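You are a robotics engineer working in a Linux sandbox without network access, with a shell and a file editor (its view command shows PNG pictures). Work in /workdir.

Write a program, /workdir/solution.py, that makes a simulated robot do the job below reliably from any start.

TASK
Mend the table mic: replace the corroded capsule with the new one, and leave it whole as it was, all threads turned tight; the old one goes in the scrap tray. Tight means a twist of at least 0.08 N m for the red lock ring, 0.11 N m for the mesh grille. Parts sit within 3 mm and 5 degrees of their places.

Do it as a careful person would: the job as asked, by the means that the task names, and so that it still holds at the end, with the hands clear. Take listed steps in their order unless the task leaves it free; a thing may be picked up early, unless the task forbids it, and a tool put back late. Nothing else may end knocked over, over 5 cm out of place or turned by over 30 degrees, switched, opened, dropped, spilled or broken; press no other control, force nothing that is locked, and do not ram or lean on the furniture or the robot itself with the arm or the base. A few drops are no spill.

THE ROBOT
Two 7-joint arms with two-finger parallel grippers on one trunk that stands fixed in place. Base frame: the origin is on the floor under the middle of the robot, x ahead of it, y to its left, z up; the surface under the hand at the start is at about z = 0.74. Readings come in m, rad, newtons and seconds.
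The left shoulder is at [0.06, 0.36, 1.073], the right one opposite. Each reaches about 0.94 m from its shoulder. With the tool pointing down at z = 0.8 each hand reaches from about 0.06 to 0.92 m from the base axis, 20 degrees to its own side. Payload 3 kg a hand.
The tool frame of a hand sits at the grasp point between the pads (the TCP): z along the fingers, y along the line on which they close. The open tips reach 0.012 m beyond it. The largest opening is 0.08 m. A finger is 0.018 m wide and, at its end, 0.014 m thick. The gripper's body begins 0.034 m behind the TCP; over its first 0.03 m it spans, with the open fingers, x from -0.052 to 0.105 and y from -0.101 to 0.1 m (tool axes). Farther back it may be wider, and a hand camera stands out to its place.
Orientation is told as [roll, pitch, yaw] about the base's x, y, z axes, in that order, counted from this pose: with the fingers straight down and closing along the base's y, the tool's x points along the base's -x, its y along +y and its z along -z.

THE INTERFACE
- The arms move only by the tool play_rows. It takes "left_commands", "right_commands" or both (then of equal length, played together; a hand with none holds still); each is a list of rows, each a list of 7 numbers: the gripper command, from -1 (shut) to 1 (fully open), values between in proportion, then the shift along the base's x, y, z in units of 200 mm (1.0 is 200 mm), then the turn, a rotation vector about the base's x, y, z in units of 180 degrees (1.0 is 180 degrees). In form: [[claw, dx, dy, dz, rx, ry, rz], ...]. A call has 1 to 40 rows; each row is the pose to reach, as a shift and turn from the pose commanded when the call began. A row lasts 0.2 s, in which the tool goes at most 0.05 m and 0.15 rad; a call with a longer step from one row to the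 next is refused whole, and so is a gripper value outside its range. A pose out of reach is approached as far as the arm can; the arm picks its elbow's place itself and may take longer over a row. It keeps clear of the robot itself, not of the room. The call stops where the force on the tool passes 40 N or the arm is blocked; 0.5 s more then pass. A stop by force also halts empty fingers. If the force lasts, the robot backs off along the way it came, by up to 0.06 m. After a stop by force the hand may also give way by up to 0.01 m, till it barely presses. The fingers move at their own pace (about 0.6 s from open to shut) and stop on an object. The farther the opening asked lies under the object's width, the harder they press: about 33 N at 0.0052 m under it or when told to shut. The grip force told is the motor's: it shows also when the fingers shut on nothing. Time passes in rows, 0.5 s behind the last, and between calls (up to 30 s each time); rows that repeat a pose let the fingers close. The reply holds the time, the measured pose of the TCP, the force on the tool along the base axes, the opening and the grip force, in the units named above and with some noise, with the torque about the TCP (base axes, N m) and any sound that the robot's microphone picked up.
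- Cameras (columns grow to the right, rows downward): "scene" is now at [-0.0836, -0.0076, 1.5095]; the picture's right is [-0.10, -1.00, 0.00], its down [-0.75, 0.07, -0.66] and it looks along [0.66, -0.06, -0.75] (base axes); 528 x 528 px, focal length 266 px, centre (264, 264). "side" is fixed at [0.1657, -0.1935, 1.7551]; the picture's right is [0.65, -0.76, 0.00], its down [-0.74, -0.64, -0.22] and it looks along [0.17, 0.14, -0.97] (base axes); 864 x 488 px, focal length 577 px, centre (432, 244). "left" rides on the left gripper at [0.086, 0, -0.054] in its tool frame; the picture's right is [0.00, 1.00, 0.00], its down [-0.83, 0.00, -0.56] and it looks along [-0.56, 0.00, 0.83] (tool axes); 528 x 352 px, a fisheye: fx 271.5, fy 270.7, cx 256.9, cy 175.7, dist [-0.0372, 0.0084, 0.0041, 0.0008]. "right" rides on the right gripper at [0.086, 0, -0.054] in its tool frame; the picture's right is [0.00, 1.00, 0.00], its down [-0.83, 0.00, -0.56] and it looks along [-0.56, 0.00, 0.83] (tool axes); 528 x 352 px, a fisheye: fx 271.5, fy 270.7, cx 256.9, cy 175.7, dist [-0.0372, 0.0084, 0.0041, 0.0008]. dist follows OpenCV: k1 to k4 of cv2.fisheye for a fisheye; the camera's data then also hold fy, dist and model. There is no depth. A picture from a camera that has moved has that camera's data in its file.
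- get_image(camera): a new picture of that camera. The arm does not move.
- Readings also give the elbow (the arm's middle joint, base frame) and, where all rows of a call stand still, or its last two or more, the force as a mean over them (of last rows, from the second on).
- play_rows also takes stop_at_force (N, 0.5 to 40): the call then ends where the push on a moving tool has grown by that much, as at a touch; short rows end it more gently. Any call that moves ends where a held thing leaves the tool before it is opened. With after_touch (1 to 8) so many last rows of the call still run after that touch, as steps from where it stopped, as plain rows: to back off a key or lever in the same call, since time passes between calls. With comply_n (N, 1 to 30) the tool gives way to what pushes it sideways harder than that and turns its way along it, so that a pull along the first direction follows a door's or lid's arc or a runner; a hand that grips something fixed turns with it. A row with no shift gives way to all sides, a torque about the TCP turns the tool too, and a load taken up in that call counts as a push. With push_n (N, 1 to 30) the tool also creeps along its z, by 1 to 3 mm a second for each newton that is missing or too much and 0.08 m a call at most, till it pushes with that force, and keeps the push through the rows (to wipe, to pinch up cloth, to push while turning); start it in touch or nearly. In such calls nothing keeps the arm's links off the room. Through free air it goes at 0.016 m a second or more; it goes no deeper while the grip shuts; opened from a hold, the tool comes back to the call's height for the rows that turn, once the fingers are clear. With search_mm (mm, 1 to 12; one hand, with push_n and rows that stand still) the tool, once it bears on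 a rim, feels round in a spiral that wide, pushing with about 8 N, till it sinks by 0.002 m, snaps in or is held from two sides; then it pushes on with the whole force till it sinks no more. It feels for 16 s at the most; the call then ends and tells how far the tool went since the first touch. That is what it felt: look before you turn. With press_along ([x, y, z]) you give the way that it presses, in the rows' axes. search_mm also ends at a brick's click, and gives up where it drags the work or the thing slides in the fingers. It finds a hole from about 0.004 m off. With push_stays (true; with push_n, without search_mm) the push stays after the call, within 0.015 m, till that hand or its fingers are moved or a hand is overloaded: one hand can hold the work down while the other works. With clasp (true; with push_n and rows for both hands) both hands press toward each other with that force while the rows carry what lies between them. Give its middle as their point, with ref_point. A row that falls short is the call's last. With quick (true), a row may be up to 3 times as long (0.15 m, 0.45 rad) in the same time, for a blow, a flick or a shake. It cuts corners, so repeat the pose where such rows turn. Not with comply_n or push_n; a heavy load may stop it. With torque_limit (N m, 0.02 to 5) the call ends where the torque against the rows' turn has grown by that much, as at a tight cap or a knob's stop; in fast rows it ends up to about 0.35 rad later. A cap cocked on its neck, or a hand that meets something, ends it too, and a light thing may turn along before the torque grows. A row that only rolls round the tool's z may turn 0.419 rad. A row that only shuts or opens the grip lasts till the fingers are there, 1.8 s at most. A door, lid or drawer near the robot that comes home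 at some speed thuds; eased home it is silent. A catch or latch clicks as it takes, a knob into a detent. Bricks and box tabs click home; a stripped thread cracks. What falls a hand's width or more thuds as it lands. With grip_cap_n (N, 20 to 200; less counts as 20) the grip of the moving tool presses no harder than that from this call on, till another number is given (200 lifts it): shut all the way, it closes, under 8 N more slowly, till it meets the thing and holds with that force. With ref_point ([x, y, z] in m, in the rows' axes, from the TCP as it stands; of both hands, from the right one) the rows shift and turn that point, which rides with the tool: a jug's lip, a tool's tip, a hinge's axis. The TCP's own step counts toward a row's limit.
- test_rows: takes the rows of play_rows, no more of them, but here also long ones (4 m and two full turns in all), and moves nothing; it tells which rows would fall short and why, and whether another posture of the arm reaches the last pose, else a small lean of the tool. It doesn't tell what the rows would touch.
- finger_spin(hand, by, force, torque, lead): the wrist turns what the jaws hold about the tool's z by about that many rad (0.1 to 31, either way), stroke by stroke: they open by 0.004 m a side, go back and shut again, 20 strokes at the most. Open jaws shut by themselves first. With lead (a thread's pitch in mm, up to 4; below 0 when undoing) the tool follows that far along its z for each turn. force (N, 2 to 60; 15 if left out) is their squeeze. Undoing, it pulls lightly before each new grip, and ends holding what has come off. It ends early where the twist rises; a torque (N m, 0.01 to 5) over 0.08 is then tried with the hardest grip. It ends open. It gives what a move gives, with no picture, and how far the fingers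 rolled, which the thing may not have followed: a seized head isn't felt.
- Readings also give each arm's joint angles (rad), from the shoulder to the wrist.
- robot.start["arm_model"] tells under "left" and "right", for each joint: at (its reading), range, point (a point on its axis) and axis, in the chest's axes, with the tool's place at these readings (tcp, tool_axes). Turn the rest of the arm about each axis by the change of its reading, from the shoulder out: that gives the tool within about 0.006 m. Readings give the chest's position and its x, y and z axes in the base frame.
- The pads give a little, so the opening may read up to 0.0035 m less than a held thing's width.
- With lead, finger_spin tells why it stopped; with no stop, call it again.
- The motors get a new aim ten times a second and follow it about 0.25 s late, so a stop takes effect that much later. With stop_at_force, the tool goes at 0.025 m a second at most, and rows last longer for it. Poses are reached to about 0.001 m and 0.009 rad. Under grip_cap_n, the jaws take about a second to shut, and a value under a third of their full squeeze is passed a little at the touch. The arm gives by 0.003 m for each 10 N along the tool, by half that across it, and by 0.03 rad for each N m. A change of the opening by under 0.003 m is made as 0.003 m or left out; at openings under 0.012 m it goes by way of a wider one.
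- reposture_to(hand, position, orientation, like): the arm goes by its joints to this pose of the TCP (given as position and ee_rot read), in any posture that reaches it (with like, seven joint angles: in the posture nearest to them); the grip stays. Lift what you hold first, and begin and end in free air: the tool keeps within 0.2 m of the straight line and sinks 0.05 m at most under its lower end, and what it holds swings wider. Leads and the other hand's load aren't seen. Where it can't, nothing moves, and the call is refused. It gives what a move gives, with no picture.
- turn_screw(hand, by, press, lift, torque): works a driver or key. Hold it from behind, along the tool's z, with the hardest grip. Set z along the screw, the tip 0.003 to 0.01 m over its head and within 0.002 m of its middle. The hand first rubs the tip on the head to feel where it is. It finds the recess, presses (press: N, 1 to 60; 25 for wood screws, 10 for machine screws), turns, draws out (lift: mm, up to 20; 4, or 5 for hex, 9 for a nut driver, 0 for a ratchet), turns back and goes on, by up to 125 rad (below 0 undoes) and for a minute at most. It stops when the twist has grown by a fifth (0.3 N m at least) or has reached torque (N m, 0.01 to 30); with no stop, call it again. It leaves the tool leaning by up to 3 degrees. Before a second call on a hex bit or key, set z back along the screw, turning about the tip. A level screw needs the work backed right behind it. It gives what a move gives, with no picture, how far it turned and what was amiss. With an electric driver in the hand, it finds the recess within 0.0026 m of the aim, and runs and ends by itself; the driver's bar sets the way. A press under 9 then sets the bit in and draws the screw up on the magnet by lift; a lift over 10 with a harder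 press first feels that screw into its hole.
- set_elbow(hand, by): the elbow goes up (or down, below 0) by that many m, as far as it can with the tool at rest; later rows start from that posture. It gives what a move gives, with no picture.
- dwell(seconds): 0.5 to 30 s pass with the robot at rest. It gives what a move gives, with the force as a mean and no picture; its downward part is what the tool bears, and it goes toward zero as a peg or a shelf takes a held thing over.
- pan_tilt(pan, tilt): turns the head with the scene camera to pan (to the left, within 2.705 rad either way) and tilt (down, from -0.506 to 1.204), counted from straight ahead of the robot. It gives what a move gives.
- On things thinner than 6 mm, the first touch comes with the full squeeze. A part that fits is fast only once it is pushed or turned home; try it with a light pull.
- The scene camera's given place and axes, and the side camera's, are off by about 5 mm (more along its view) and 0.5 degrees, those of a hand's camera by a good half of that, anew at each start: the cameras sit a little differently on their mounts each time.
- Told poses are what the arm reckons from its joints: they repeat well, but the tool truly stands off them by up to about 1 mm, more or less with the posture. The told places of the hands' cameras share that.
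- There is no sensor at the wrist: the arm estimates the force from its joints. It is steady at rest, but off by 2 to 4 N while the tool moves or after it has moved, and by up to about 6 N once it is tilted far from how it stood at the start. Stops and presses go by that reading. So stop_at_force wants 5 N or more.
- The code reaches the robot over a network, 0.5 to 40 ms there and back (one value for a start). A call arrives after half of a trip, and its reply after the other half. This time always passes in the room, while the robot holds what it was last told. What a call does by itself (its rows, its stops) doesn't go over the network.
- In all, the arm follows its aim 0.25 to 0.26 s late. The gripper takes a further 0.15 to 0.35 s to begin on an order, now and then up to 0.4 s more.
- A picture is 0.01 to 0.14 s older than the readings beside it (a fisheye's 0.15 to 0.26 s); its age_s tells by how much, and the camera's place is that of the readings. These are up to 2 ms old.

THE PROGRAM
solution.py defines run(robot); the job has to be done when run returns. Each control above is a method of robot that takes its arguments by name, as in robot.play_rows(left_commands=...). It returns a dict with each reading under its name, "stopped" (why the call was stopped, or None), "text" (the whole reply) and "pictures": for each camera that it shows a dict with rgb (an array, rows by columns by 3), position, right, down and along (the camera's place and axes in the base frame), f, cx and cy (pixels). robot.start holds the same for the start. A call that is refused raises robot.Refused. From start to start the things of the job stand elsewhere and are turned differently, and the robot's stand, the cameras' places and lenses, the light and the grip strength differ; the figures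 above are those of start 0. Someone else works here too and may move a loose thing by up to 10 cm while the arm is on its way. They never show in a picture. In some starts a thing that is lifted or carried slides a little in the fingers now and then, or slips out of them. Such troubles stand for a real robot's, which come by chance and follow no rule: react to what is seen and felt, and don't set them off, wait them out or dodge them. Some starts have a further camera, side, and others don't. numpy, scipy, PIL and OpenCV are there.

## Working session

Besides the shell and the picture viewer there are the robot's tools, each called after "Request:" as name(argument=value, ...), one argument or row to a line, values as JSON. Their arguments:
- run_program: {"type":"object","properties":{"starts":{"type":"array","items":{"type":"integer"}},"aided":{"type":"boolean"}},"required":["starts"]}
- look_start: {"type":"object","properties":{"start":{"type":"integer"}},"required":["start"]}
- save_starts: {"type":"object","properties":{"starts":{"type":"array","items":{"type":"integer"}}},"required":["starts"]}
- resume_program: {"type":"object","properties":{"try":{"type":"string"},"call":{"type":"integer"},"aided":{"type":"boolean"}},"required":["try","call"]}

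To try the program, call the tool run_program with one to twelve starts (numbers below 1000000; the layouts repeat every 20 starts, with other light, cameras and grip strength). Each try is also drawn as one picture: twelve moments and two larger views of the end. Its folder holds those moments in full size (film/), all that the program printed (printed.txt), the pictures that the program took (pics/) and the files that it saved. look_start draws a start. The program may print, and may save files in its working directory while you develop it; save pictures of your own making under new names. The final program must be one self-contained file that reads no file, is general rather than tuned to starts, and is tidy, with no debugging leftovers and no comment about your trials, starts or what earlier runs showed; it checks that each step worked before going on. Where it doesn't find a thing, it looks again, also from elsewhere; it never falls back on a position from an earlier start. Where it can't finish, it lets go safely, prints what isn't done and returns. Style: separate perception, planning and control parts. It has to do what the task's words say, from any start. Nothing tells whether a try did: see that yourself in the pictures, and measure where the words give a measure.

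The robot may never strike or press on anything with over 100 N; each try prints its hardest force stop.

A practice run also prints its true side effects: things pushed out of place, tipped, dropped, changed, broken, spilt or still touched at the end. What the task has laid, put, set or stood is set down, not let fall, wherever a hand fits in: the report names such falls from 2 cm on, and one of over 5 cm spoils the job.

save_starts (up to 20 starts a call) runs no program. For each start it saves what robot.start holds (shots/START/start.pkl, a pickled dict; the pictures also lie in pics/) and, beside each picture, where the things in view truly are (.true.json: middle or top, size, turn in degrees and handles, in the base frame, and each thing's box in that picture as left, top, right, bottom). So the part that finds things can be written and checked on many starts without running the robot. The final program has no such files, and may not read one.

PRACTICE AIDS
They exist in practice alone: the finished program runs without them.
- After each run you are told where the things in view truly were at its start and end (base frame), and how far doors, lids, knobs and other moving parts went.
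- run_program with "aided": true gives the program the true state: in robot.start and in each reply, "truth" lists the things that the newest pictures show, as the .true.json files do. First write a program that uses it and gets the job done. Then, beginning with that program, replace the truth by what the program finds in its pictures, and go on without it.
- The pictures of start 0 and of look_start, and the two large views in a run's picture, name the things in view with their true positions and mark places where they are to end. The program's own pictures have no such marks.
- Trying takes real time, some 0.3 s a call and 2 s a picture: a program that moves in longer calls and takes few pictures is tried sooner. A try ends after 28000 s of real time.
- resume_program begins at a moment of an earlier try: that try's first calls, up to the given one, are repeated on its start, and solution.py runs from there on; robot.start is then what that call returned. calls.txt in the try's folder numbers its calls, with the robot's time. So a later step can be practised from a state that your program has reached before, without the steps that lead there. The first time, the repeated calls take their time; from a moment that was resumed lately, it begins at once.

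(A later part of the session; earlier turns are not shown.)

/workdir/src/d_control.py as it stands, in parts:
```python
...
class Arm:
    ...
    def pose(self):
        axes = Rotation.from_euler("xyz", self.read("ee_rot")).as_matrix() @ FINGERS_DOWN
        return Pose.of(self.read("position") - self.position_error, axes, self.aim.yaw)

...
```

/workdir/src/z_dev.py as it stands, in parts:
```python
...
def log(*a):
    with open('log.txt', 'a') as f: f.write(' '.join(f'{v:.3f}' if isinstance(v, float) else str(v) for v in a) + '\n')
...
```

Request:
run_program(
  starts=[200,201,202,203,204,205,206,207,208,209,210,211],
  aided=true,
)

```text
start 200: the program ran to its end; ended at 735 s after 446 calls; force stops 0; side effects: none; picture: runs/033_start200/film.png
truly, at the start (base frame, m): new capsule middle [0.346, -0.232, 0.76], turned 147.0 degrees; mesh grille middle [0.32, -0.145, 0.868], turned -90.0 degrees; scrap tray top [0.475, 0.185, 0.753], turned -90.0 degrees; blue project board middle [0.38, -0.025, 0.75], turned -90.0 degrees; scrap tray middle [0.475, 0.185, 0.76], turned -90.0 degrees; table mic middle [0.32, -0.145, 0.8], turned -90.0 degrees; microphone leaflet middle [0.675, -0.025, 0.873], turned -90.0 degrees
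truly, at the end (base frame, m): new capsule middle [0.321, -0.144, 0.86], turned -68.0 degrees; mesh grille middle [0.321, -0.144, 0.868], turned -24.0 degrees; corroded capsule middle [0.476, 0.188, 0.771], turned -91.0 degrees; scrap tray top [0.475, 0.185, 0.753], turned -90.0 degrees; teal band t-shirt middle [0.627, 0.569, 0.776], its own corners (two of the hem, then the upper outer ends) [[0.623, 0.648, 0.745], [0.631, 0.576, 0.745], [0.529, 0.52, 0.745], [0.704, 0.624, 0.745]], the middle of its top edge [0.604, 0.485, 0.749], 21% lying open; shirt basket middle [0.618, 0.572, 0.785], turned 180.0 degrees; cooler cool button middle [0.648, -0.7, 0.76], slid to -0.0 (shut 0.0, open 0.001); cooler speed button middle [0.618, -0.731, 0.76], slid to -0.0 (shut 0.0, open 0.001)
truly, parts that move: cooler cool button slides from 0 (shut) to 1 (open) mm: -0 at the start, -0 to -0 on the way, -0 at the end; cooler speed button slides from 0 (shut) to 1 (open) mm: -0 at the start, -0 to -0 on the way, -0 at the end; cooler swing button slides from 0 (shut) to 1 (open) mm: -0 at the start, -0 to -0 on the way, -0 at the end
Setback: no pose for the next step is within reach
Setback: the new capsule had to be moved for a better grip
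The ring is tight at 0.49 N m.
The grille is tight at 0.29 N m.
The mic is mended.

start 201: the program ran to its end; ended at 659 s after 401 calls; force stops 0; side effects: none; picture: runs/033_start201/film.png
truly, at the start (base frame, m): new capsule middle [0.601, -0.247, 0.751], turned -68.0 degrees; mesh grille middle [0.42, -0.045, 0.868], turned -90.0 degrees; scrap tray top [0.575, 0.285, 0.753], turned -90.0 degrees; scrap tray middle [0.575, 0.285, 0.76], turned -90.0 degrees; blue project board middle [0.48, 0.075, 0.75], turned -90.0 degrees; microphone leaflet middle [0.775, 0.075, 0.873], turned -90.0 degrees; table mic middle [0.42, -0.045, 0.8], turned -90.0 degrees; cooler swing button middle [0.777, -0.569, 0.76], slid to -0.0 (shut 0.0, open 0.001); cooler cool button middle [0.748, -0.6, 0.76], slid to -0.0 (shut 0.0, open 0.001); cooler speed button middle [0.718, -0.632, 0.76], slid to -0.0 (shut 0.0, open 0.001); cooler power button middle [0.689, -0.663, 0.76], slid to -0.0 (shut 0.0, open 0.001)
truly, at the end (base frame, m): new capsule middle [0.419, -0.04, 0.86], turned -52.0 degrees; mesh grille middle [0.419, -0.04, 0.868], turned -41.0 degrees; corroded capsule middle [0.572, 0.28, 0.771], turned -85.0 degrees; scrap tray top [0.575, 0.285, 0.753], turned -90.0 degrees; scrap tray middle [0.575, 0.285, 0.76], turned -90.0 degrees
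truly, parts that move: cooler swing button slides from 0 (shut) to 1 (open) mm: -0 at the start, -0 to -0 on the way, -0 at the end; cooler cool button slides from 0 (shut) to 1 (open) mm: -0 at the start, -0 to -0 on the way, -0 at the end; cooler speed button slides from 0 (shut) to 1 (open) mm: -0 at the start, -0 to -0 on the way, -0 at the end; cooler power button slides from 0 (shut) to 1 (open) mm: -0 at the start, -0 to -0 on the way, -0 at the end; seventh cooler louvre turns from 0 (shut) to 35 (open) degrees: 0 at the start, 0 to 0 on the way, 0 at the end; sixth cooler louvre turns from 0 (shut) to 35 (open) degrees: 0 at the start, 0 to 0 on the way, 0 at the end; fifth cooler louvre turns from 0 (shut) to 35 (open) degrees: 0 at the start, 0 to 0 on the way, 0 at the end; fourth cooler louvre turns from 0 (shut) to 35 (open) degrees: 0 at the start, 0 to 0 on the way, 0 at the end
The ring is tight at 0.48 N m.
The grille is tight at 0.58 N m.
The mic is mended.

start 202: the program ran to its end; ended at 740 s after 455 calls; force stops 0; side effects: none; picture: runs/033_start202/film.png
truly, at the start (base frame, m): new capsule middle [0.414, -0.297, 0.76], turned 146.0 degrees; mesh grille middle [0.32, -0.145, 0.868], turned -90.0 degrees; scrap tray top [0.475, 0.185, 0.753], turned -90.0 degrees; blue project board middle [0.38, -0.025, 0.75], turned -90.0 degrees; table mic middle [0.32, -0.145, 0.8], turned -90.0 degrees; scrap tray middle [0.475, 0.185, 0.76], turned -90.0 degrees
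truly, at the end (base frame, m): new capsule middle [0.319, -0.143, 0.86], turned -52.0 degrees; mesh grille middle [0.319, -0.143, 0.868], turned -25.0 degrees; corroded capsule middle [0.474, 0.185, 0.771], turned -89.0 degrees; scrap tray top [0.475, 0.185, 0.753], turned -90.0 degrees; teal band t-shirt middle [0.627, 0.569, 0.776], its own corners (two of the hem, then the upper outer ends) [[0.623, 0.648, 0.745], [0.631, 0.576, 0.745], [0.529, 0.52, 0.745], [0.704, 0.624, 0.745]], the middle of its top edge [0.604, 0.485, 0.749], 21% lying open; shirt basket middle [0.618, 0.572, 0.785], turned 180.0 degrees; cooler cool button middle [0.648, -0.7, 0.76], slid to -0.0 (shut 0.0, open 0.001); cooler speed button middle [0.618, -0.731, 0.76], slid to -0.0 (shut 0.0, open 0.001); cooler swing button middle [0.677, -0.669, 0.76], slid to -0.0 (shut 0.0, open 0.001)
truly, parts that move: cooler cool button slides from 0 (shut) to 1 (open) mm: -0 at the start, -0 to -0 on the way, -0 at the end; cooler speed button slides from 0 (shut) to 1 (open) mm: -0 at the start, -0 to -0 on the way, -0 at the end; cooler swing button slides from 0 (shut) to 1 (open) mm: -0 at the start, -0 to -0 on the way, -0 at the end; seventh cooler louvre turns from 0 (shut) to 35 (open) degrees: 0 at the start, 0 to 0 on the way, 0 at the end
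Setback: the new capsule had to be moved for a better grip
Setback: the new capsule had to be moved for a better grip
The ring is tight at 0.50 N m.
The grille is tight at 0.44 N m.
The mic is mended.

start 203: the program ran to its end; ended at 651 s after 403 calls; force stops 0; side effects: none; picture: runs/033_start203/film.png
truly, at the start (base frame, m): new capsule middle [0.433, -0.1, 0.76], turned -59.0 degrees; mesh grille middle [0.32, 0.005, 0.868], turned -90.0 degrees; scrap tray top [0.475, 0.335, 0.753], turned -90.0 degrees; scrap tray middle [0.475, 0.335, 0.76], turned -90.0 degrees; microphone leaflet middle [0.675, 0.125, 0.873], turned -90.0 degrees; table mic middle [0.32, 0.005, 0.8], turned -90.0 degrees; cooler swing button middle [0.677, -0.519, 0.76], slid to -0.0 (shut 0.0, open 0.001); teal band t-shirt middle [0.628, 0.719, 0.776], its own corners (two of the hem, then the upper outer ends) [[0.623, 0.798, 0.745], [0.631, 0.726, 0.745], [0.529, 0.669, 0.745], [0.704, 0.773, 0.745]], the middle of its top edge [0.605, 0.635, 0.749], 21% lying open
truly, at the end (base frame, m): new capsule middle [0.319, 0.007, 0.86], turned -59.0 degrees; mesh grille middle [0.319, 0.007, 0.868], turned -28.0 degrees; corroded capsule middle [0.474, 0.335, 0.771], turned -88.0 degrees; scrap tray top [0.475, 0.335, 0.753], turned -90.0 degrees; scrap tray middle [0.475, 0.335, 0.76], turned -90.0 degrees; cooler power button middle [0.589, -0.613, 0.76], slid to -0.0 (shut 0.0, open 0.001); cooler speed button middle [0.618, -0.582, 0.76], slid to -0.0 (shut 0.0, open 0.001); cooler cool button middle [0.648, -0.55, 0.76], slid to -0.0 (shut 0.0, open 0.001); cooler swing button middle [0.677, -0.519, 0.76], slid to -0.0 (shut 0.0, open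 0.001); teal band t-shirt middle [0.628, 0.719, 0.776], its own corners (two of the hem, then the upper outer ends) [[0.623, 0.798, 0.745], [0.631, 0.726, 0.745], [0.529, 0.669, 0.745], [0.704, 0.773, 0.745]], the middle of its top edge [0.605, 0.635, 0.749], 21% lying open; shirt basket middle [0.618, 0.722, 0.785], turned 180.0 degrees
truly, parts that move: cooler swing button slides from 0 (shut) to 1 (open) mm: -0 at the start, -0 to -0 on the way, -0 at the end; cooler power button slides from 0 (shut) to 1 (open) mm: -0 at the start, -0 to -0 on the way, -0 at the end; cooler speed button slides from 0 (shut) to 1 (open) mm: -0 at the start, -0 to -0 on the way, -0 at the end; cooler cool button slides from 0 (shut) to 1 (open) mm: -0 at the start, -0 to -0 on the way, -0 at the end
The ring is tight at 0.39 N m.
Setback: the grille is no longer as it was
The grille is tight at 0.37 N m.
The mic is mended.

start 204: the program ran to its end; ended at 731 s after 477 calls; force stops 8, the hardest at 57 N; side effects: mic body was pushed out of place; mic grille is still touched; picture: runs/033_start204/film.png
truly, at the start (base frame, m): new capsule middle [0.605, -0.251, 0.76], turned -135.0 degrees; mesh grille middle [0.47, -0.145, 0.868], turned -90.0 degrees; scrap tray top [0.625, 0.185, 0.753], turned -90.0 degrees; table mic middle [0.47, -0.145, 0.8], turned -90.0 degrees; scrap tray middle [0.625, 0.185, 0.76], turned -90.0 degrees; microphone leaflet middle [0.825, -0.025, 0.873], turned -90.0 degrees; blue project board middle [0.53, -0.025, 0.75], turned -90.0 degrees
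truly, at the end (base frame, m): new capsule middle [0.586, -0.014, 0.86], turned -95.0 degrees; mesh grille middle [0.586, -0.014, 0.871], turned -75.0 degrees; corroded capsule middle [0.626, 0.185, 0.771], turned -89.0 degrees; scrap tray top [0.625, 0.185, 0.753], turned -90.0 degrees; table mic middle [0.586, -0.014, 0.801], turned -117.0 degrees; blue project board middle [0.53, -0.025, 0.75], turned -90.0 degrees; microphone leaflet middle [0.825, -0.025, 0.873], turned -90.0 degrees; scrap tray middle [0.625, 0.185, 0.76], turned -90.0 degrees
Setback: the new capsule slipped out of the fingers
Setback: the new capsule had to be moved for a better grip
The ring is tight at 0.42 N m.
Setback: the grille is not to be seen in the hand
Setback: the left hand was stopped in row 6 (left hand): the force on the tool passed its limit at 45 N (the readings are from after the stop); the commanded pose is now the measured one
Setback: the left hand was stopped in row 6 (left hand): the force on the tool passed its limit at 45 N (the readings are from after the stop); the commanded pose is now the measured one
Setback: the left hand was stopped in row 5 (left hand): the force on the tool passed its limit at 40 N (the readings are from after the stop); the commanded pose is now the measured one
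Setback: the left hand was stopped in row 6 (left hand): the force on the tool passed its limit at 55 N (the readings are from after the stop); the commanded pose is now the measured one
Setback: the left hand was stopped in row 6 (left hand): the force on the tool passed its limit at 46 N (the readings are from after the stop); the commanded pose is now the measured one
Setback: the left hand was stopped in row 6 (left hand): the force on the tool passed its limit at 57 N (the readings are from after the stop); the commanded pose is now the measured one
Setback: the left hand was stopped in row 6 (left hand): the force on the tool passed its limit at 46 N (the readings are from after the stop); the commanded pose is now the measured one
Setback: the left hand was stopped in row 6 (left hand): the force on the tool passed its limit at 46 N (the readings are from after the stop); the commanded pose is now the measured one
Not done: the grille has not been fitted.

start 205: the program ran to its end; ended at 520 s after 341 calls; force stops 0; side effects: none; picture: runs/033_start205/film.png
truly, at the start (base frame, m): new capsule middle [0.483, -0.285, 0.76], turned 126.0 degrees; mesh grille middle [0.42, -0.145, 0.868], turned -90.0 degrees; scrap tray top [0.575, 0.185, 0.753], turned -90.0 degrees; scrap tray middle [0.575, 0.185, 0.76], turned -90.0 degrees; microphone leaflet middle [0.775, -0.025, 0.873], turned -90.0 degrees; blue project board middle [0.48, -0.025, 0.75], turned -90.0 degrees; table mic middle [0.42, -0.145, 0.8], turned -90.0 degrees
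truly, at the end (base frame, m): yellow foam liner middle [0.477, 0.216, 0.764], turned -90.0 degrees; new capsule middle [0.484, -0.284, 0.76], turned 76.0 degrees; red lock ring middle [0.399, 0.115, 0.756], turned -32.0 degrees; mesh grille middle [0.373, -0.241, 0.783], turned -2.0 degrees; corroded capsule middle [0.53, 0.037, 0.76], turned 67.0 degrees; scrap tray top [0.575, 0.185, 0.753], turned -90.0 degrees; teal band t-shirt middle [0.727, 0.569, 0.776], its own corners (two of the hem, then the upper outer ends) [[0.723, 0.648, 0.745], [0.731, 0.576, 0.745], [0.629, 0.52, 0.745], [0.804, 0.624, 0.745]], the middle of its top edge [0.704, 0.485, 0.749], 21% lying open; shirt basket middle [0.718, 0.572, 0.785], turned 180.0 degrees
Setback: the old capsule slipped out of the fingers
Setback: the grille had to be moved out of the way
Setback: no pose for the next step is within reach
Setback: no pose for the next step is within reach
Setback: no pose for the next step is within reach
Setback: no pose for the next step is within reach
Setback: no pose for the next step is within reach
Setback: no pose for the next step is within reach
Not done: the old capsule is not in the tray; the new capsule has not been fitted; the ring has not been fitted; the foam has not been fitted; the grille has not been fitted.

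start 206: the program ran to its end; ended at 543 s after 334 calls; force stops 0; side effects: none; picture: runs/033_start206/film.png
truly, at the start (base frame, m): new capsule middle [0.659, -0.284, 0.76], turned -43.0 degrees; mesh grille middle [0.52, -0.195, 0.868], turned -90.0 degrees; scrap tray top [0.675, 0.135, 0.753], turned -90.0 degrees; scrap tray middle [0.675, 0.135, 0.76], turned -90.0 degrees; blue project board middle [0.58, -0.075, 0.75], turned -90.0 degrees; microphone leaflet middle [0.875, -0.075, 0.873], turned -90.0 degrees; table mic middle [0.52, -0.195, 0.8], turned -90.0 degrees
truly, at the end (base frame, m): yellow foam liner middle [0.546, 0.162, 0.764], turned -105.0 degrees; new capsule middle [0.52, -0.195, 0.862], turned -65.0 degrees; red lock ring middle [0.466, 0.086, 0.756], turned -38.0 degrees; mesh grille middle [0.599, -0.016, 0.783], turned -37.0 degrees; corroded capsule middle [0.664, 0.132, 0.771], turned -90.0 degrees; scrap tray top [0.675, 0.135, 0.753], turned -90.0 degrees
Setback: the new capsule had to be moved for a better grip
Setback: the new capsule does not click home
Setback: the new capsule does not click home
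Setback: the new capsule does not click home
Setback: the new capsule does not click home
Setback: the new capsule does not click home
Setback: the new capsule does not click home
Setback: the new capsule does not click home
Not done: the ring has not been fitted; the foam has not been fitted; the grille has not been fitted.

start 207: the program ran to its end; ended at 631 s after 396 calls; force stops 0; side effects: none; picture: runs/033_start207/film.png
truly, at the start (base frame, m): new capsule middle [0.465, -0.277, 0.76], turned 168.0 degrees; mesh grille middle [0.32, -0.195, 0.868], turned -90.0 degrees; scrap tray top [0.475, 0.135, 0.753], turned -90.0 degrees; microphone leaflet middle [0.675, -0.075, 0.873], turned -90.0 degrees; table mic middle [0.32, -0.195, 0.8], turned -90.0 degrees; scrap tray middle [0.475, 0.135, 0.76], turned -90.0 degrees; blue project board middle [0.38, -0.075, 0.75], turned -90.0 degrees
truly, at the end (base frame, m): new capsule middle [0.321, -0.197, 0.86], turned 32.0 degrees; mesh grille middle [0.321, -0.197, 0.868], turned -50.0 degrees; corroded capsule middle [0.471, 0.133, 0.771], turned -90.0 degrees; scrap tray top [0.475, 0.134, 0.753], turned -90.0 degrees; teal band t-shirt middle [0.627, 0.519, 0.776], its own corners (two of the hem, then the upper outer ends) [[0.623, 0.598, 0.745], [0.631, 0.526, 0.745], [0.529, 0.47, 0.745], [0.704, 0.574, 0.745]], the middle of its top edge [0.604, 0.435, 0.749], 21% lying open; shirt basket middle [0.618, 0.522, 0.785], turned 180.0 degrees
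The ring is tight at 0.49 N m.
The grille is tight at 0.28 N m.
The mic is mended.

start 208: the program ran to its end; ended at 677 s after 408 calls; force stops 0; side effects: none; picture: runs/033_start208/film.png
truly, at the start (base frame, m): new capsule middle [0.465, -0.192, 0.76], turned 116.0 degrees; mesh grille middle [0.32, -0.095, 0.868], turned -90.0 degrees; scrap tray top [0.475, 0.235, 0.753], turned -90.0 degrees; microphone leaflet middle [0.675, 0.025, 0.873], turned -90.0 degrees; scrap tray middle [0.475, 0.235, 0.76], turned -90.0 degrees; blue project board middle [0.38, 0.025, 0.75], turned -90.0 degrees; table mic middle [0.32, -0.095, 0.8], turned -90.0 degrees
truly, at the end (base frame, m): new capsule middle [0.32, -0.093, 0.86], turned 56.0 degrees; mesh grille middle [0.32, -0.093, 0.868], turned -26.0 degrees; corroded capsule middle [0.477, 0.239, 0.771], turned -88.0 degrees; scrap tray top [0.475, 0.235, 0.753], turned -90.0 degrees; teal band t-shirt middle [0.627, 0.619, 0.776], its own corners (two of the hem, then the upper outer ends) [[0.623, 0.698, 0.745], [0.631, 0.626, 0.745], [0.529, 0.57, 0.745], [0.704, 0.674, 0.745]], the middle of its top edge [0.604, 0.535, 0.749], 21% lying open; shirt basket middle [0.618, 0.622, 0.785], turned 180.0 degrees; cooler speed button middle [0.618, -0.681, 0.76], slid to -0.0 (shut 0.0, open 0.001); cooler power button middle [0.589, -0.713, 0.76], slid to -0.0 (shut 0.0, open 0.001); cooler cool button middle [0.648, -0.65, 0.76], slid to -0.0 (shut 0.0, open 0.001); cooler swing button middle [0.677, -0.619, 0.76], slid to -0.0 (shut 0.0, open 0.001); scrap tray middle [0.475, 0.235, 0.76], turned -90.0 degrees
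truly, parts that move: cooler speed button slides from 0 (shut) to 1 (open) mm: -0 at the start, -0 to -0 on the way, -0 at the end; cooler cool button slides from 0 (shut) to 1 (open) mm: -0 at the start, -0 to -0 on the way, -0 at the end; cooler swing button slides from 0 (shut) to 1 (open) mm: -0 at the start, -0 to -0 on the way, -0 at the end; cooler power button slides from 0 (shut) to 1 (open) mm: -0 at the start, -0 to -0 on the way, -0 at the end
The ring is tight at 0.28 N m.
The grille is tight at 0.25 N m.
The mic is mended.

start 209: the program ran to its end; ended at 647 s after 408 calls; force stops 0; side effects: none; picture: runs/033_start209/film.png
truly, at the start (base frame, m): new capsule middle [0.618, -0.199, 0.76], turned -32.0 degrees; mesh grille middle [0.47, -0.045, 0.868], turned -90.0 degrees; scrap tray top [0.625, 0.285, 0.753], turned -90.0 degrees; scrap tray middle [0.625, 0.285, 0.76], turned -90.0 degrees; table mic middle [0.47, -0.045, 0.8], turned -90.0 degrees; blue project board middle [0.53, 0.075, 0.75], turned -90.0 degrees; microphone leaflet middle [0.825, 0.075, 0.873], turned -90.0 degrees
truly, at the end (base frame, m): new capsule middle [0.469, -0.044, 0.86], turned -33.0 degrees; mesh grille middle [0.469, -0.044, 0.868], turned -42.0 degrees; corroded capsule middle [0.625, 0.284, 0.771], turned -89.0 degrees; scrap tray top [0.625, 0.285, 0.753], turned -90.0 degrees
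truly, parts that move: seventh cooler louvre turns from 0 (shut) to 35 (open) degrees: 0 at the start, 0 to 0 on the way, 0 at the end; sixth cooler louvre turns from 0 (shut) to 35 (open) degrees: 0 at the start, 0 to 0 on the way, 0 at the end
Setback: the new capsule had to be moved for a better grip
The ring is tight at 0.27 N m.
The grille is tight at 0.32 N m.
The mic is mended.

start 210: the program ran to its end; ended at 686 s after 413 calls; force stops 0; side effects: none; picture: runs/033_start210/film.png
truly, at the start (base frame, m): new capsule middle [0.479, -0.105, 0.76], turned -49.0 degrees; mesh grille middle [0.37, 0.005, 0.868], turned -90.0 degrees; scrap tray top [0.525, 0.335, 0.753], turned -90.0 degrees; scrap tray middle [0.525, 0.335, 0.76], turned -90.0 degrees; microphone leaflet middle [0.725, 0.125, 0.873], turned -90.0 degrees; blue project board middle [0.43, 0.125, 0.75], turned -90.0 degrees; table mic middle [0.37, 0.005, 0.8], turned -90.0 degrees
truly, at the end (base frame, m): new capsule middle [0.372, 0.005, 0.86], turned -34.0 degrees; mesh grille middle [0.372, 0.005, 0.868], turned -96.0 degrees; corroded capsule middle [0.525, 0.334, 0.771], turned -90.0 degrees; scrap tray top [0.525, 0.335, 0.753], turned -90.0 degrees; scrap tray middle [0.525, 0.335, 0.76], turned -90.0 degrees; cooler power button middle [0.639, -0.613, 0.76], slid to -0.0 (shut 0.0, open 0.001); cooler speed button middle [0.668, -0.582, 0.76], slid to -0.0 (shut 0.0, open 0.001); cooler cool button middle [0.698, -0.55, 0.76], slid to -0.0 (shut 0.0, open 0.001)
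truly, parts that move: cooler speed button slides from 0 (shut) to 1 (open) mm: -0 at the start, -0 to -0 on the way, -0 at the end; cooler cool button slides from 0 (shut) to 1 (open) mm: -0 at the start, -0 to -0 on the way, -0 at the end; cooler power button slides from 0 (shut) to 1 (open) mm: -0 at the start, -0 to -0 on the way, -0 at the end
Setback: the grille slipped out of the fingers
The ring is tight at 0.30 N m.
The grille is tight at 0.56 N m.
The mic is mended.

start 211: the program ran to its end; ended at 833 s after 504 calls; force stops 1, the hardest at 40 N; side effects: none; picture: runs/033_start211/film.png
truly, at the start (base frame, m): new capsule middle [0.632, -0.15, 0.76], turned 146.0 degrees; mesh grille middle [0.47, 0.005, 0.868], turned -90.0 degrees; scrap tray top [0.625, 0.335, 0.753], turned -90.0 degrees; scrap tray middle [0.625, 0.335, 0.76], turned -90.0 degrees; microphone leaflet middle [0.825, 0.125, 0.873], turned -90.0 degrees; blue project board middle [0.53, 0.125, 0.75], turned -90.0 degrees; table mic middle [0.47, 0.005, 0.8], turned -90.0 degrees
truly, at the end (base frame, m): new capsule middle [0.466, 0.005, 0.86], turned -37.0 degrees; mesh grille middle [0.466, 0.005, 0.868], turned -47.0 degrees; corroded capsule middle [0.623, 0.333, 0.771], turned -72.0 degrees; scrap tray top [0.625, 0.334, 0.753], turned -90.0 degrees; scrap tray middle [0.625, 0.334, 0.76], turned -90.0 degrees
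truly, parts that move: seventh cooler louvre turns from 0 (shut) to 35 (open) degrees: 0 at the start, 0 to 0 on the way, 0 at the end; sixth cooler louvre turns from 0 (shut) to 35 (open) degrees: 0 at the start, 0 to 0 on the way, 0 at the end
Setback: the grille slipped out of the fingers
Setback: the new capsule had to be moved for a better grip
The ring is tight at 0.46 N m.
Setback: the foam slipped out of the fingers
Setback: the foam had to be moved for a better grip
The grille is tight at 0.48 N m.
The mic is mended.
```

```bash
cd /workdir; cat > dev/v.sh <<'E'
#!/bin/bash
# v.sh run from to [width]
sed -n "$2,$3p" /workdir/runs/$1/log.txt | grep -v "^\(nest\|foam\|ring\|grille\|old capsule\|new capsule\) \[\|every row is in" | sed "s/; the commanded pose.*//; s/{'stop_at_force': 7.0}/SF/; s/ Tz [^ ]*//; s/(left hand)://; s/(right hand)://; s/the force on the tool changed by as much as was asked/force/; s/cpu .*//" | cut -c1-${4:-170}
E
chmod +x dev/v.sh; grep -n "!!!!!\|=====" runs/033_start204/log.txt | tail -16 | cut -c1-100; n=$(grep -n "===== put_on \['grille" runs/033_start204/log.txt | head -1 | cut -d: -f1); dev/v.sh 033_start204 $n $((n+62))
```

```text
238:===== search ['new capsule']
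272:===== put_on ['new capsule']
296:!!!!! the new capsule had to be moved for a better grip
301:===== put_on ['new capsule']
352:===== press_capsule []
368:===== put_on ['ring']
409:===== tighten ['ring']
453:===== put_on ['foam']
507:===== search ['grille']
515:===== put_on ['grille']
584:!!!!! the grille is not to be seen in the hand
596:!!!!! the left hand was stopped in row 6 (left hand): the force on the tool passed its limit at 
604:!!!!! the left hand was stopped in row 6 (left hand): the force on the tool passed its limit at 
612:!!!!! the left hand was stopped in row 5 (left hand): the force on the tool passed its limit at 
619:!!!!! the left hand was stopped in row 6 (left hand): the force on the tool passed its limit at 
626:!!!!! the left hand was stopped in row 6 (left hand): the force on the tool passed its limit at 
===== put_on ['grille']
#380 625.3 l 8 [0.5596, 0.0128, 0.8519] [-0.1, -0.1, 0.0] F [0.37, -0.89, 1.36] w 0.0798 g 0.2   
#381 626.4 l 1 [0.5596, 0.0128, 0.852] [-0.1, -0.1, 0.0] F [0.03, -0.61, 1.9] w 0.0597 g 0.0   
#382 pic x065 left 
#384 629.5 l 3 [0.5596, 0.0128, 0.852] [-0.1, -0.1, 0.0] F [0.03, -0.58, 1.93] w 0.0597 g 0.2   
#385 632.2 l 11 [0.5601, 0.0134, 0.797] [-0.1, -0.1, 0.0] F [-1.3, -1.3, 1.2] w 0.0597 g 0.1 SF  
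#386 633.9 l 1 [0.56, 0.0136, 0.7969] [-0.1, -0.1, 0.0] F [-1.49, -1.31, 1.69] w 0.0435 g 27.9   
#387 636.4 l 10 [0.5602, 0.014, 0.9584] [-0.1, 0.3, -0.1] F [-0.6, -2.5, 0.2] w 0.0428 g 27.6   
#389 638.7 l 9 [0.4712, -0.145, 0.9489] [0.0, -0.2, -0.2] F [0.57, -0.67, -0.65] w 0.0428 g 27.7   
#390 pic x066 left 
      T mesh grille [0.47, -0.146, 0.918] yaw -38.0 tilt 1
mic 0.471 0.660 [ 0. -0. -0.]
#392 642.9 r 17 [0.4697, -0.3077, 0.9582] [90.3, -42.1, -0.4] F [1.1, 0.7, -2.82] w 0.08 g 0.0   
#393 pic x067 left 
#394 pic x068 right 
mic 0.499 0.760 [ 0.     0.001 -0.   ]
mic 0.470 0.661 [-0.     0.     0.001]
mating 0.478 [0.707 0.705] [  1.358  -0.523 148.48   -1.7    -0.137 150.929] [-0.034  0.    -0.716]
   CHECK part-mic est [ -0.883  -0.145 185.167] tilt 1.5 true (array([  0.,   0., 170.]), 1)
#395 645.7 l 3 [0.472, -0.1451, 0.9501] [0.0, -1.5, 0.7] F [1.09, -1.84, 0.11] w 0.0428 g 27.5   
#396 648.5 l 12 [0.4716, -0.1454, 0.9059] [0.1, -1.6, 0.6] F [1.8, -0.4, 1.4] w 0.0427 g 27.8 SF ["stopped in row 11  force
#397 650.0 l 8 [0.4712, -0.145, 0.9015] [0.1, -1.7, 0.6] F [0.6, -1.4, 1.6] w 0.0427 g 27.5 SF ["stopped in row 5  force
#398 651.3 l 6 [0.4712, -0.1449, 0.9014] [0.1, -1.7, 0.3] F [0.8, -2.1, 1.1] w 0.0427 g 27.3 SF ["stopped in row 4  force
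#399 653.6 l 9 [0.4723, -0.1452, 0.9497] [0.1, -1.7, 0.4] F [0.09, 0.67, 1.27] w 0.0427 g 27.5   
#400 654.8 l 3 [0.4715, -0.1452, 0.9501] [-0.3, -1.4, 0.4] F [-0.16, 0.49, 0.05] w 0.0426 g 27.4   
#401 pic x069 left 
      T yellow foam liner [0.471, -0.144, 0.874] yaw -70.0 tilt 0
      T new capsule [0.47, -0.143, 0.86] yaw -67.0 tilt 0
      T red lock ring [0.47, -0.143, 0.852] yaw -39.0 tilt 0
      T mesh grille [0.47, -0.145, 0.92] yaw -39.0 tilt 1
      T table mic [0.47, -0.143, 0.8] yaw -90.0 tilt 0
#402 pic x070 right 
mic 0.509 0.789 [-0.     0.001 -0.001]
mic 0.474 0.647 [ 0.001  0.    -0.001]
mating 0.472 [0.645 0.73 ] [ -0.671  -2.792 150.636  -1.87   -2.918 152.038] [-0.183  0.    -0.105]
   CHECK part-mic est [  0.104  -2.337 186.228] tilt 3.4 true (array([  1.,  -2., 171.]), 1)
#403 657.4 l 3 [0.4701, -0.1428, 0.9504] [-0.1, -4.6, 1.0] F [0.14, -0.82, 0.47] w 0.0426 g 27.2   
#404 658.5 l 3 [0.4713, -0.1426, 0.9498] [-0.2, -4.6, 1.1] F [-0.13, -0.37, 0.37] w 0.0426 g 27.4   
#405 659.7 l 3 [0.4709, -0.1431, 0.9496] [-0.2, -4.6, 1.1] F [-0.02, -0.05, 0.45] w 0.0426 g 27.2   
#406 pic x071 left 
      T mesh grille [0.472, -0.143, 0.919] yaw -39.0 tilt 3
#407 pic x072 right 
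mic 0.507 0.789 [-0.     0.001 -0.   ]
mic 0.490 0.677 [ 0.001  0.    -0.002]
mating 0.493 [0.685 0.735] [  3.138   0.288 148.404   0.646  -0.218 150.886] [-0.233 -0.004  0.294]
   CHECK part-mic est [  0.445   0.437 185.135] tilt 0.5 true (array([  2.,   0., 170.]), 3)
#408 662.5 l 3 [0.47, -0.1439, 0.9504] [0.3, -4.6, 1.6] F [-1.15, 0.88, -0.11] w 0.0426 g 27.8   
#409 663.6 l 3 [0.4705, -0.1441, 0.9504] [-0.2, -4.1, 1.6] F [-0.93, -0.06, -0.44] w 0.0426 g 27.4   
#410 664.7 l 3 [0.4706, -0.1441, 0.9504] [-0.2, -4.1, 1.6] F [-0.88, -0.37, -0.41] w 0.0426 g 27.4   
#411 667.6 l 12 [0.471, -0.1428, 0.9066] [0.0, -4.6, 1.1] F [0.2, -0.6, 0.6] w 0.0426 g 27.0 SF ["stopped in row 12  force
#412 669.4 l 8 [0.471, -0.143, 0.9016] [0.0, -4.0, 1.4] F [-0.1, -1.9, 2.1] w 0.0423 g 26.6 SF ["stopped in row 6  force
#413 670.7 l 5 [0.471, -0.143, 0.9016] [0.0, -4.0, 1.4] F [-0.2, -1.5, 1.9] w 0.0423 g 26.2 SF ["stopped in row 4  force
#414 673.0 l 9 [0.4701, -0.1446, 0.9502] [0.0, -4.4, 1.4] F [0.82, -2.38, -11.76] w 0.042 g 25.7   
#415 674.1 l 3 [0.4704, -0.1436, 0.9501] [0.0, -4.4, 1.4] F [1.18, -1.78, -11.07] w 0.042 g 26.0   
#416 pic x073 left 
      T yellow foam liner [0.471, -0.144, 0.922] yaw -70.0 tilt 1
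```

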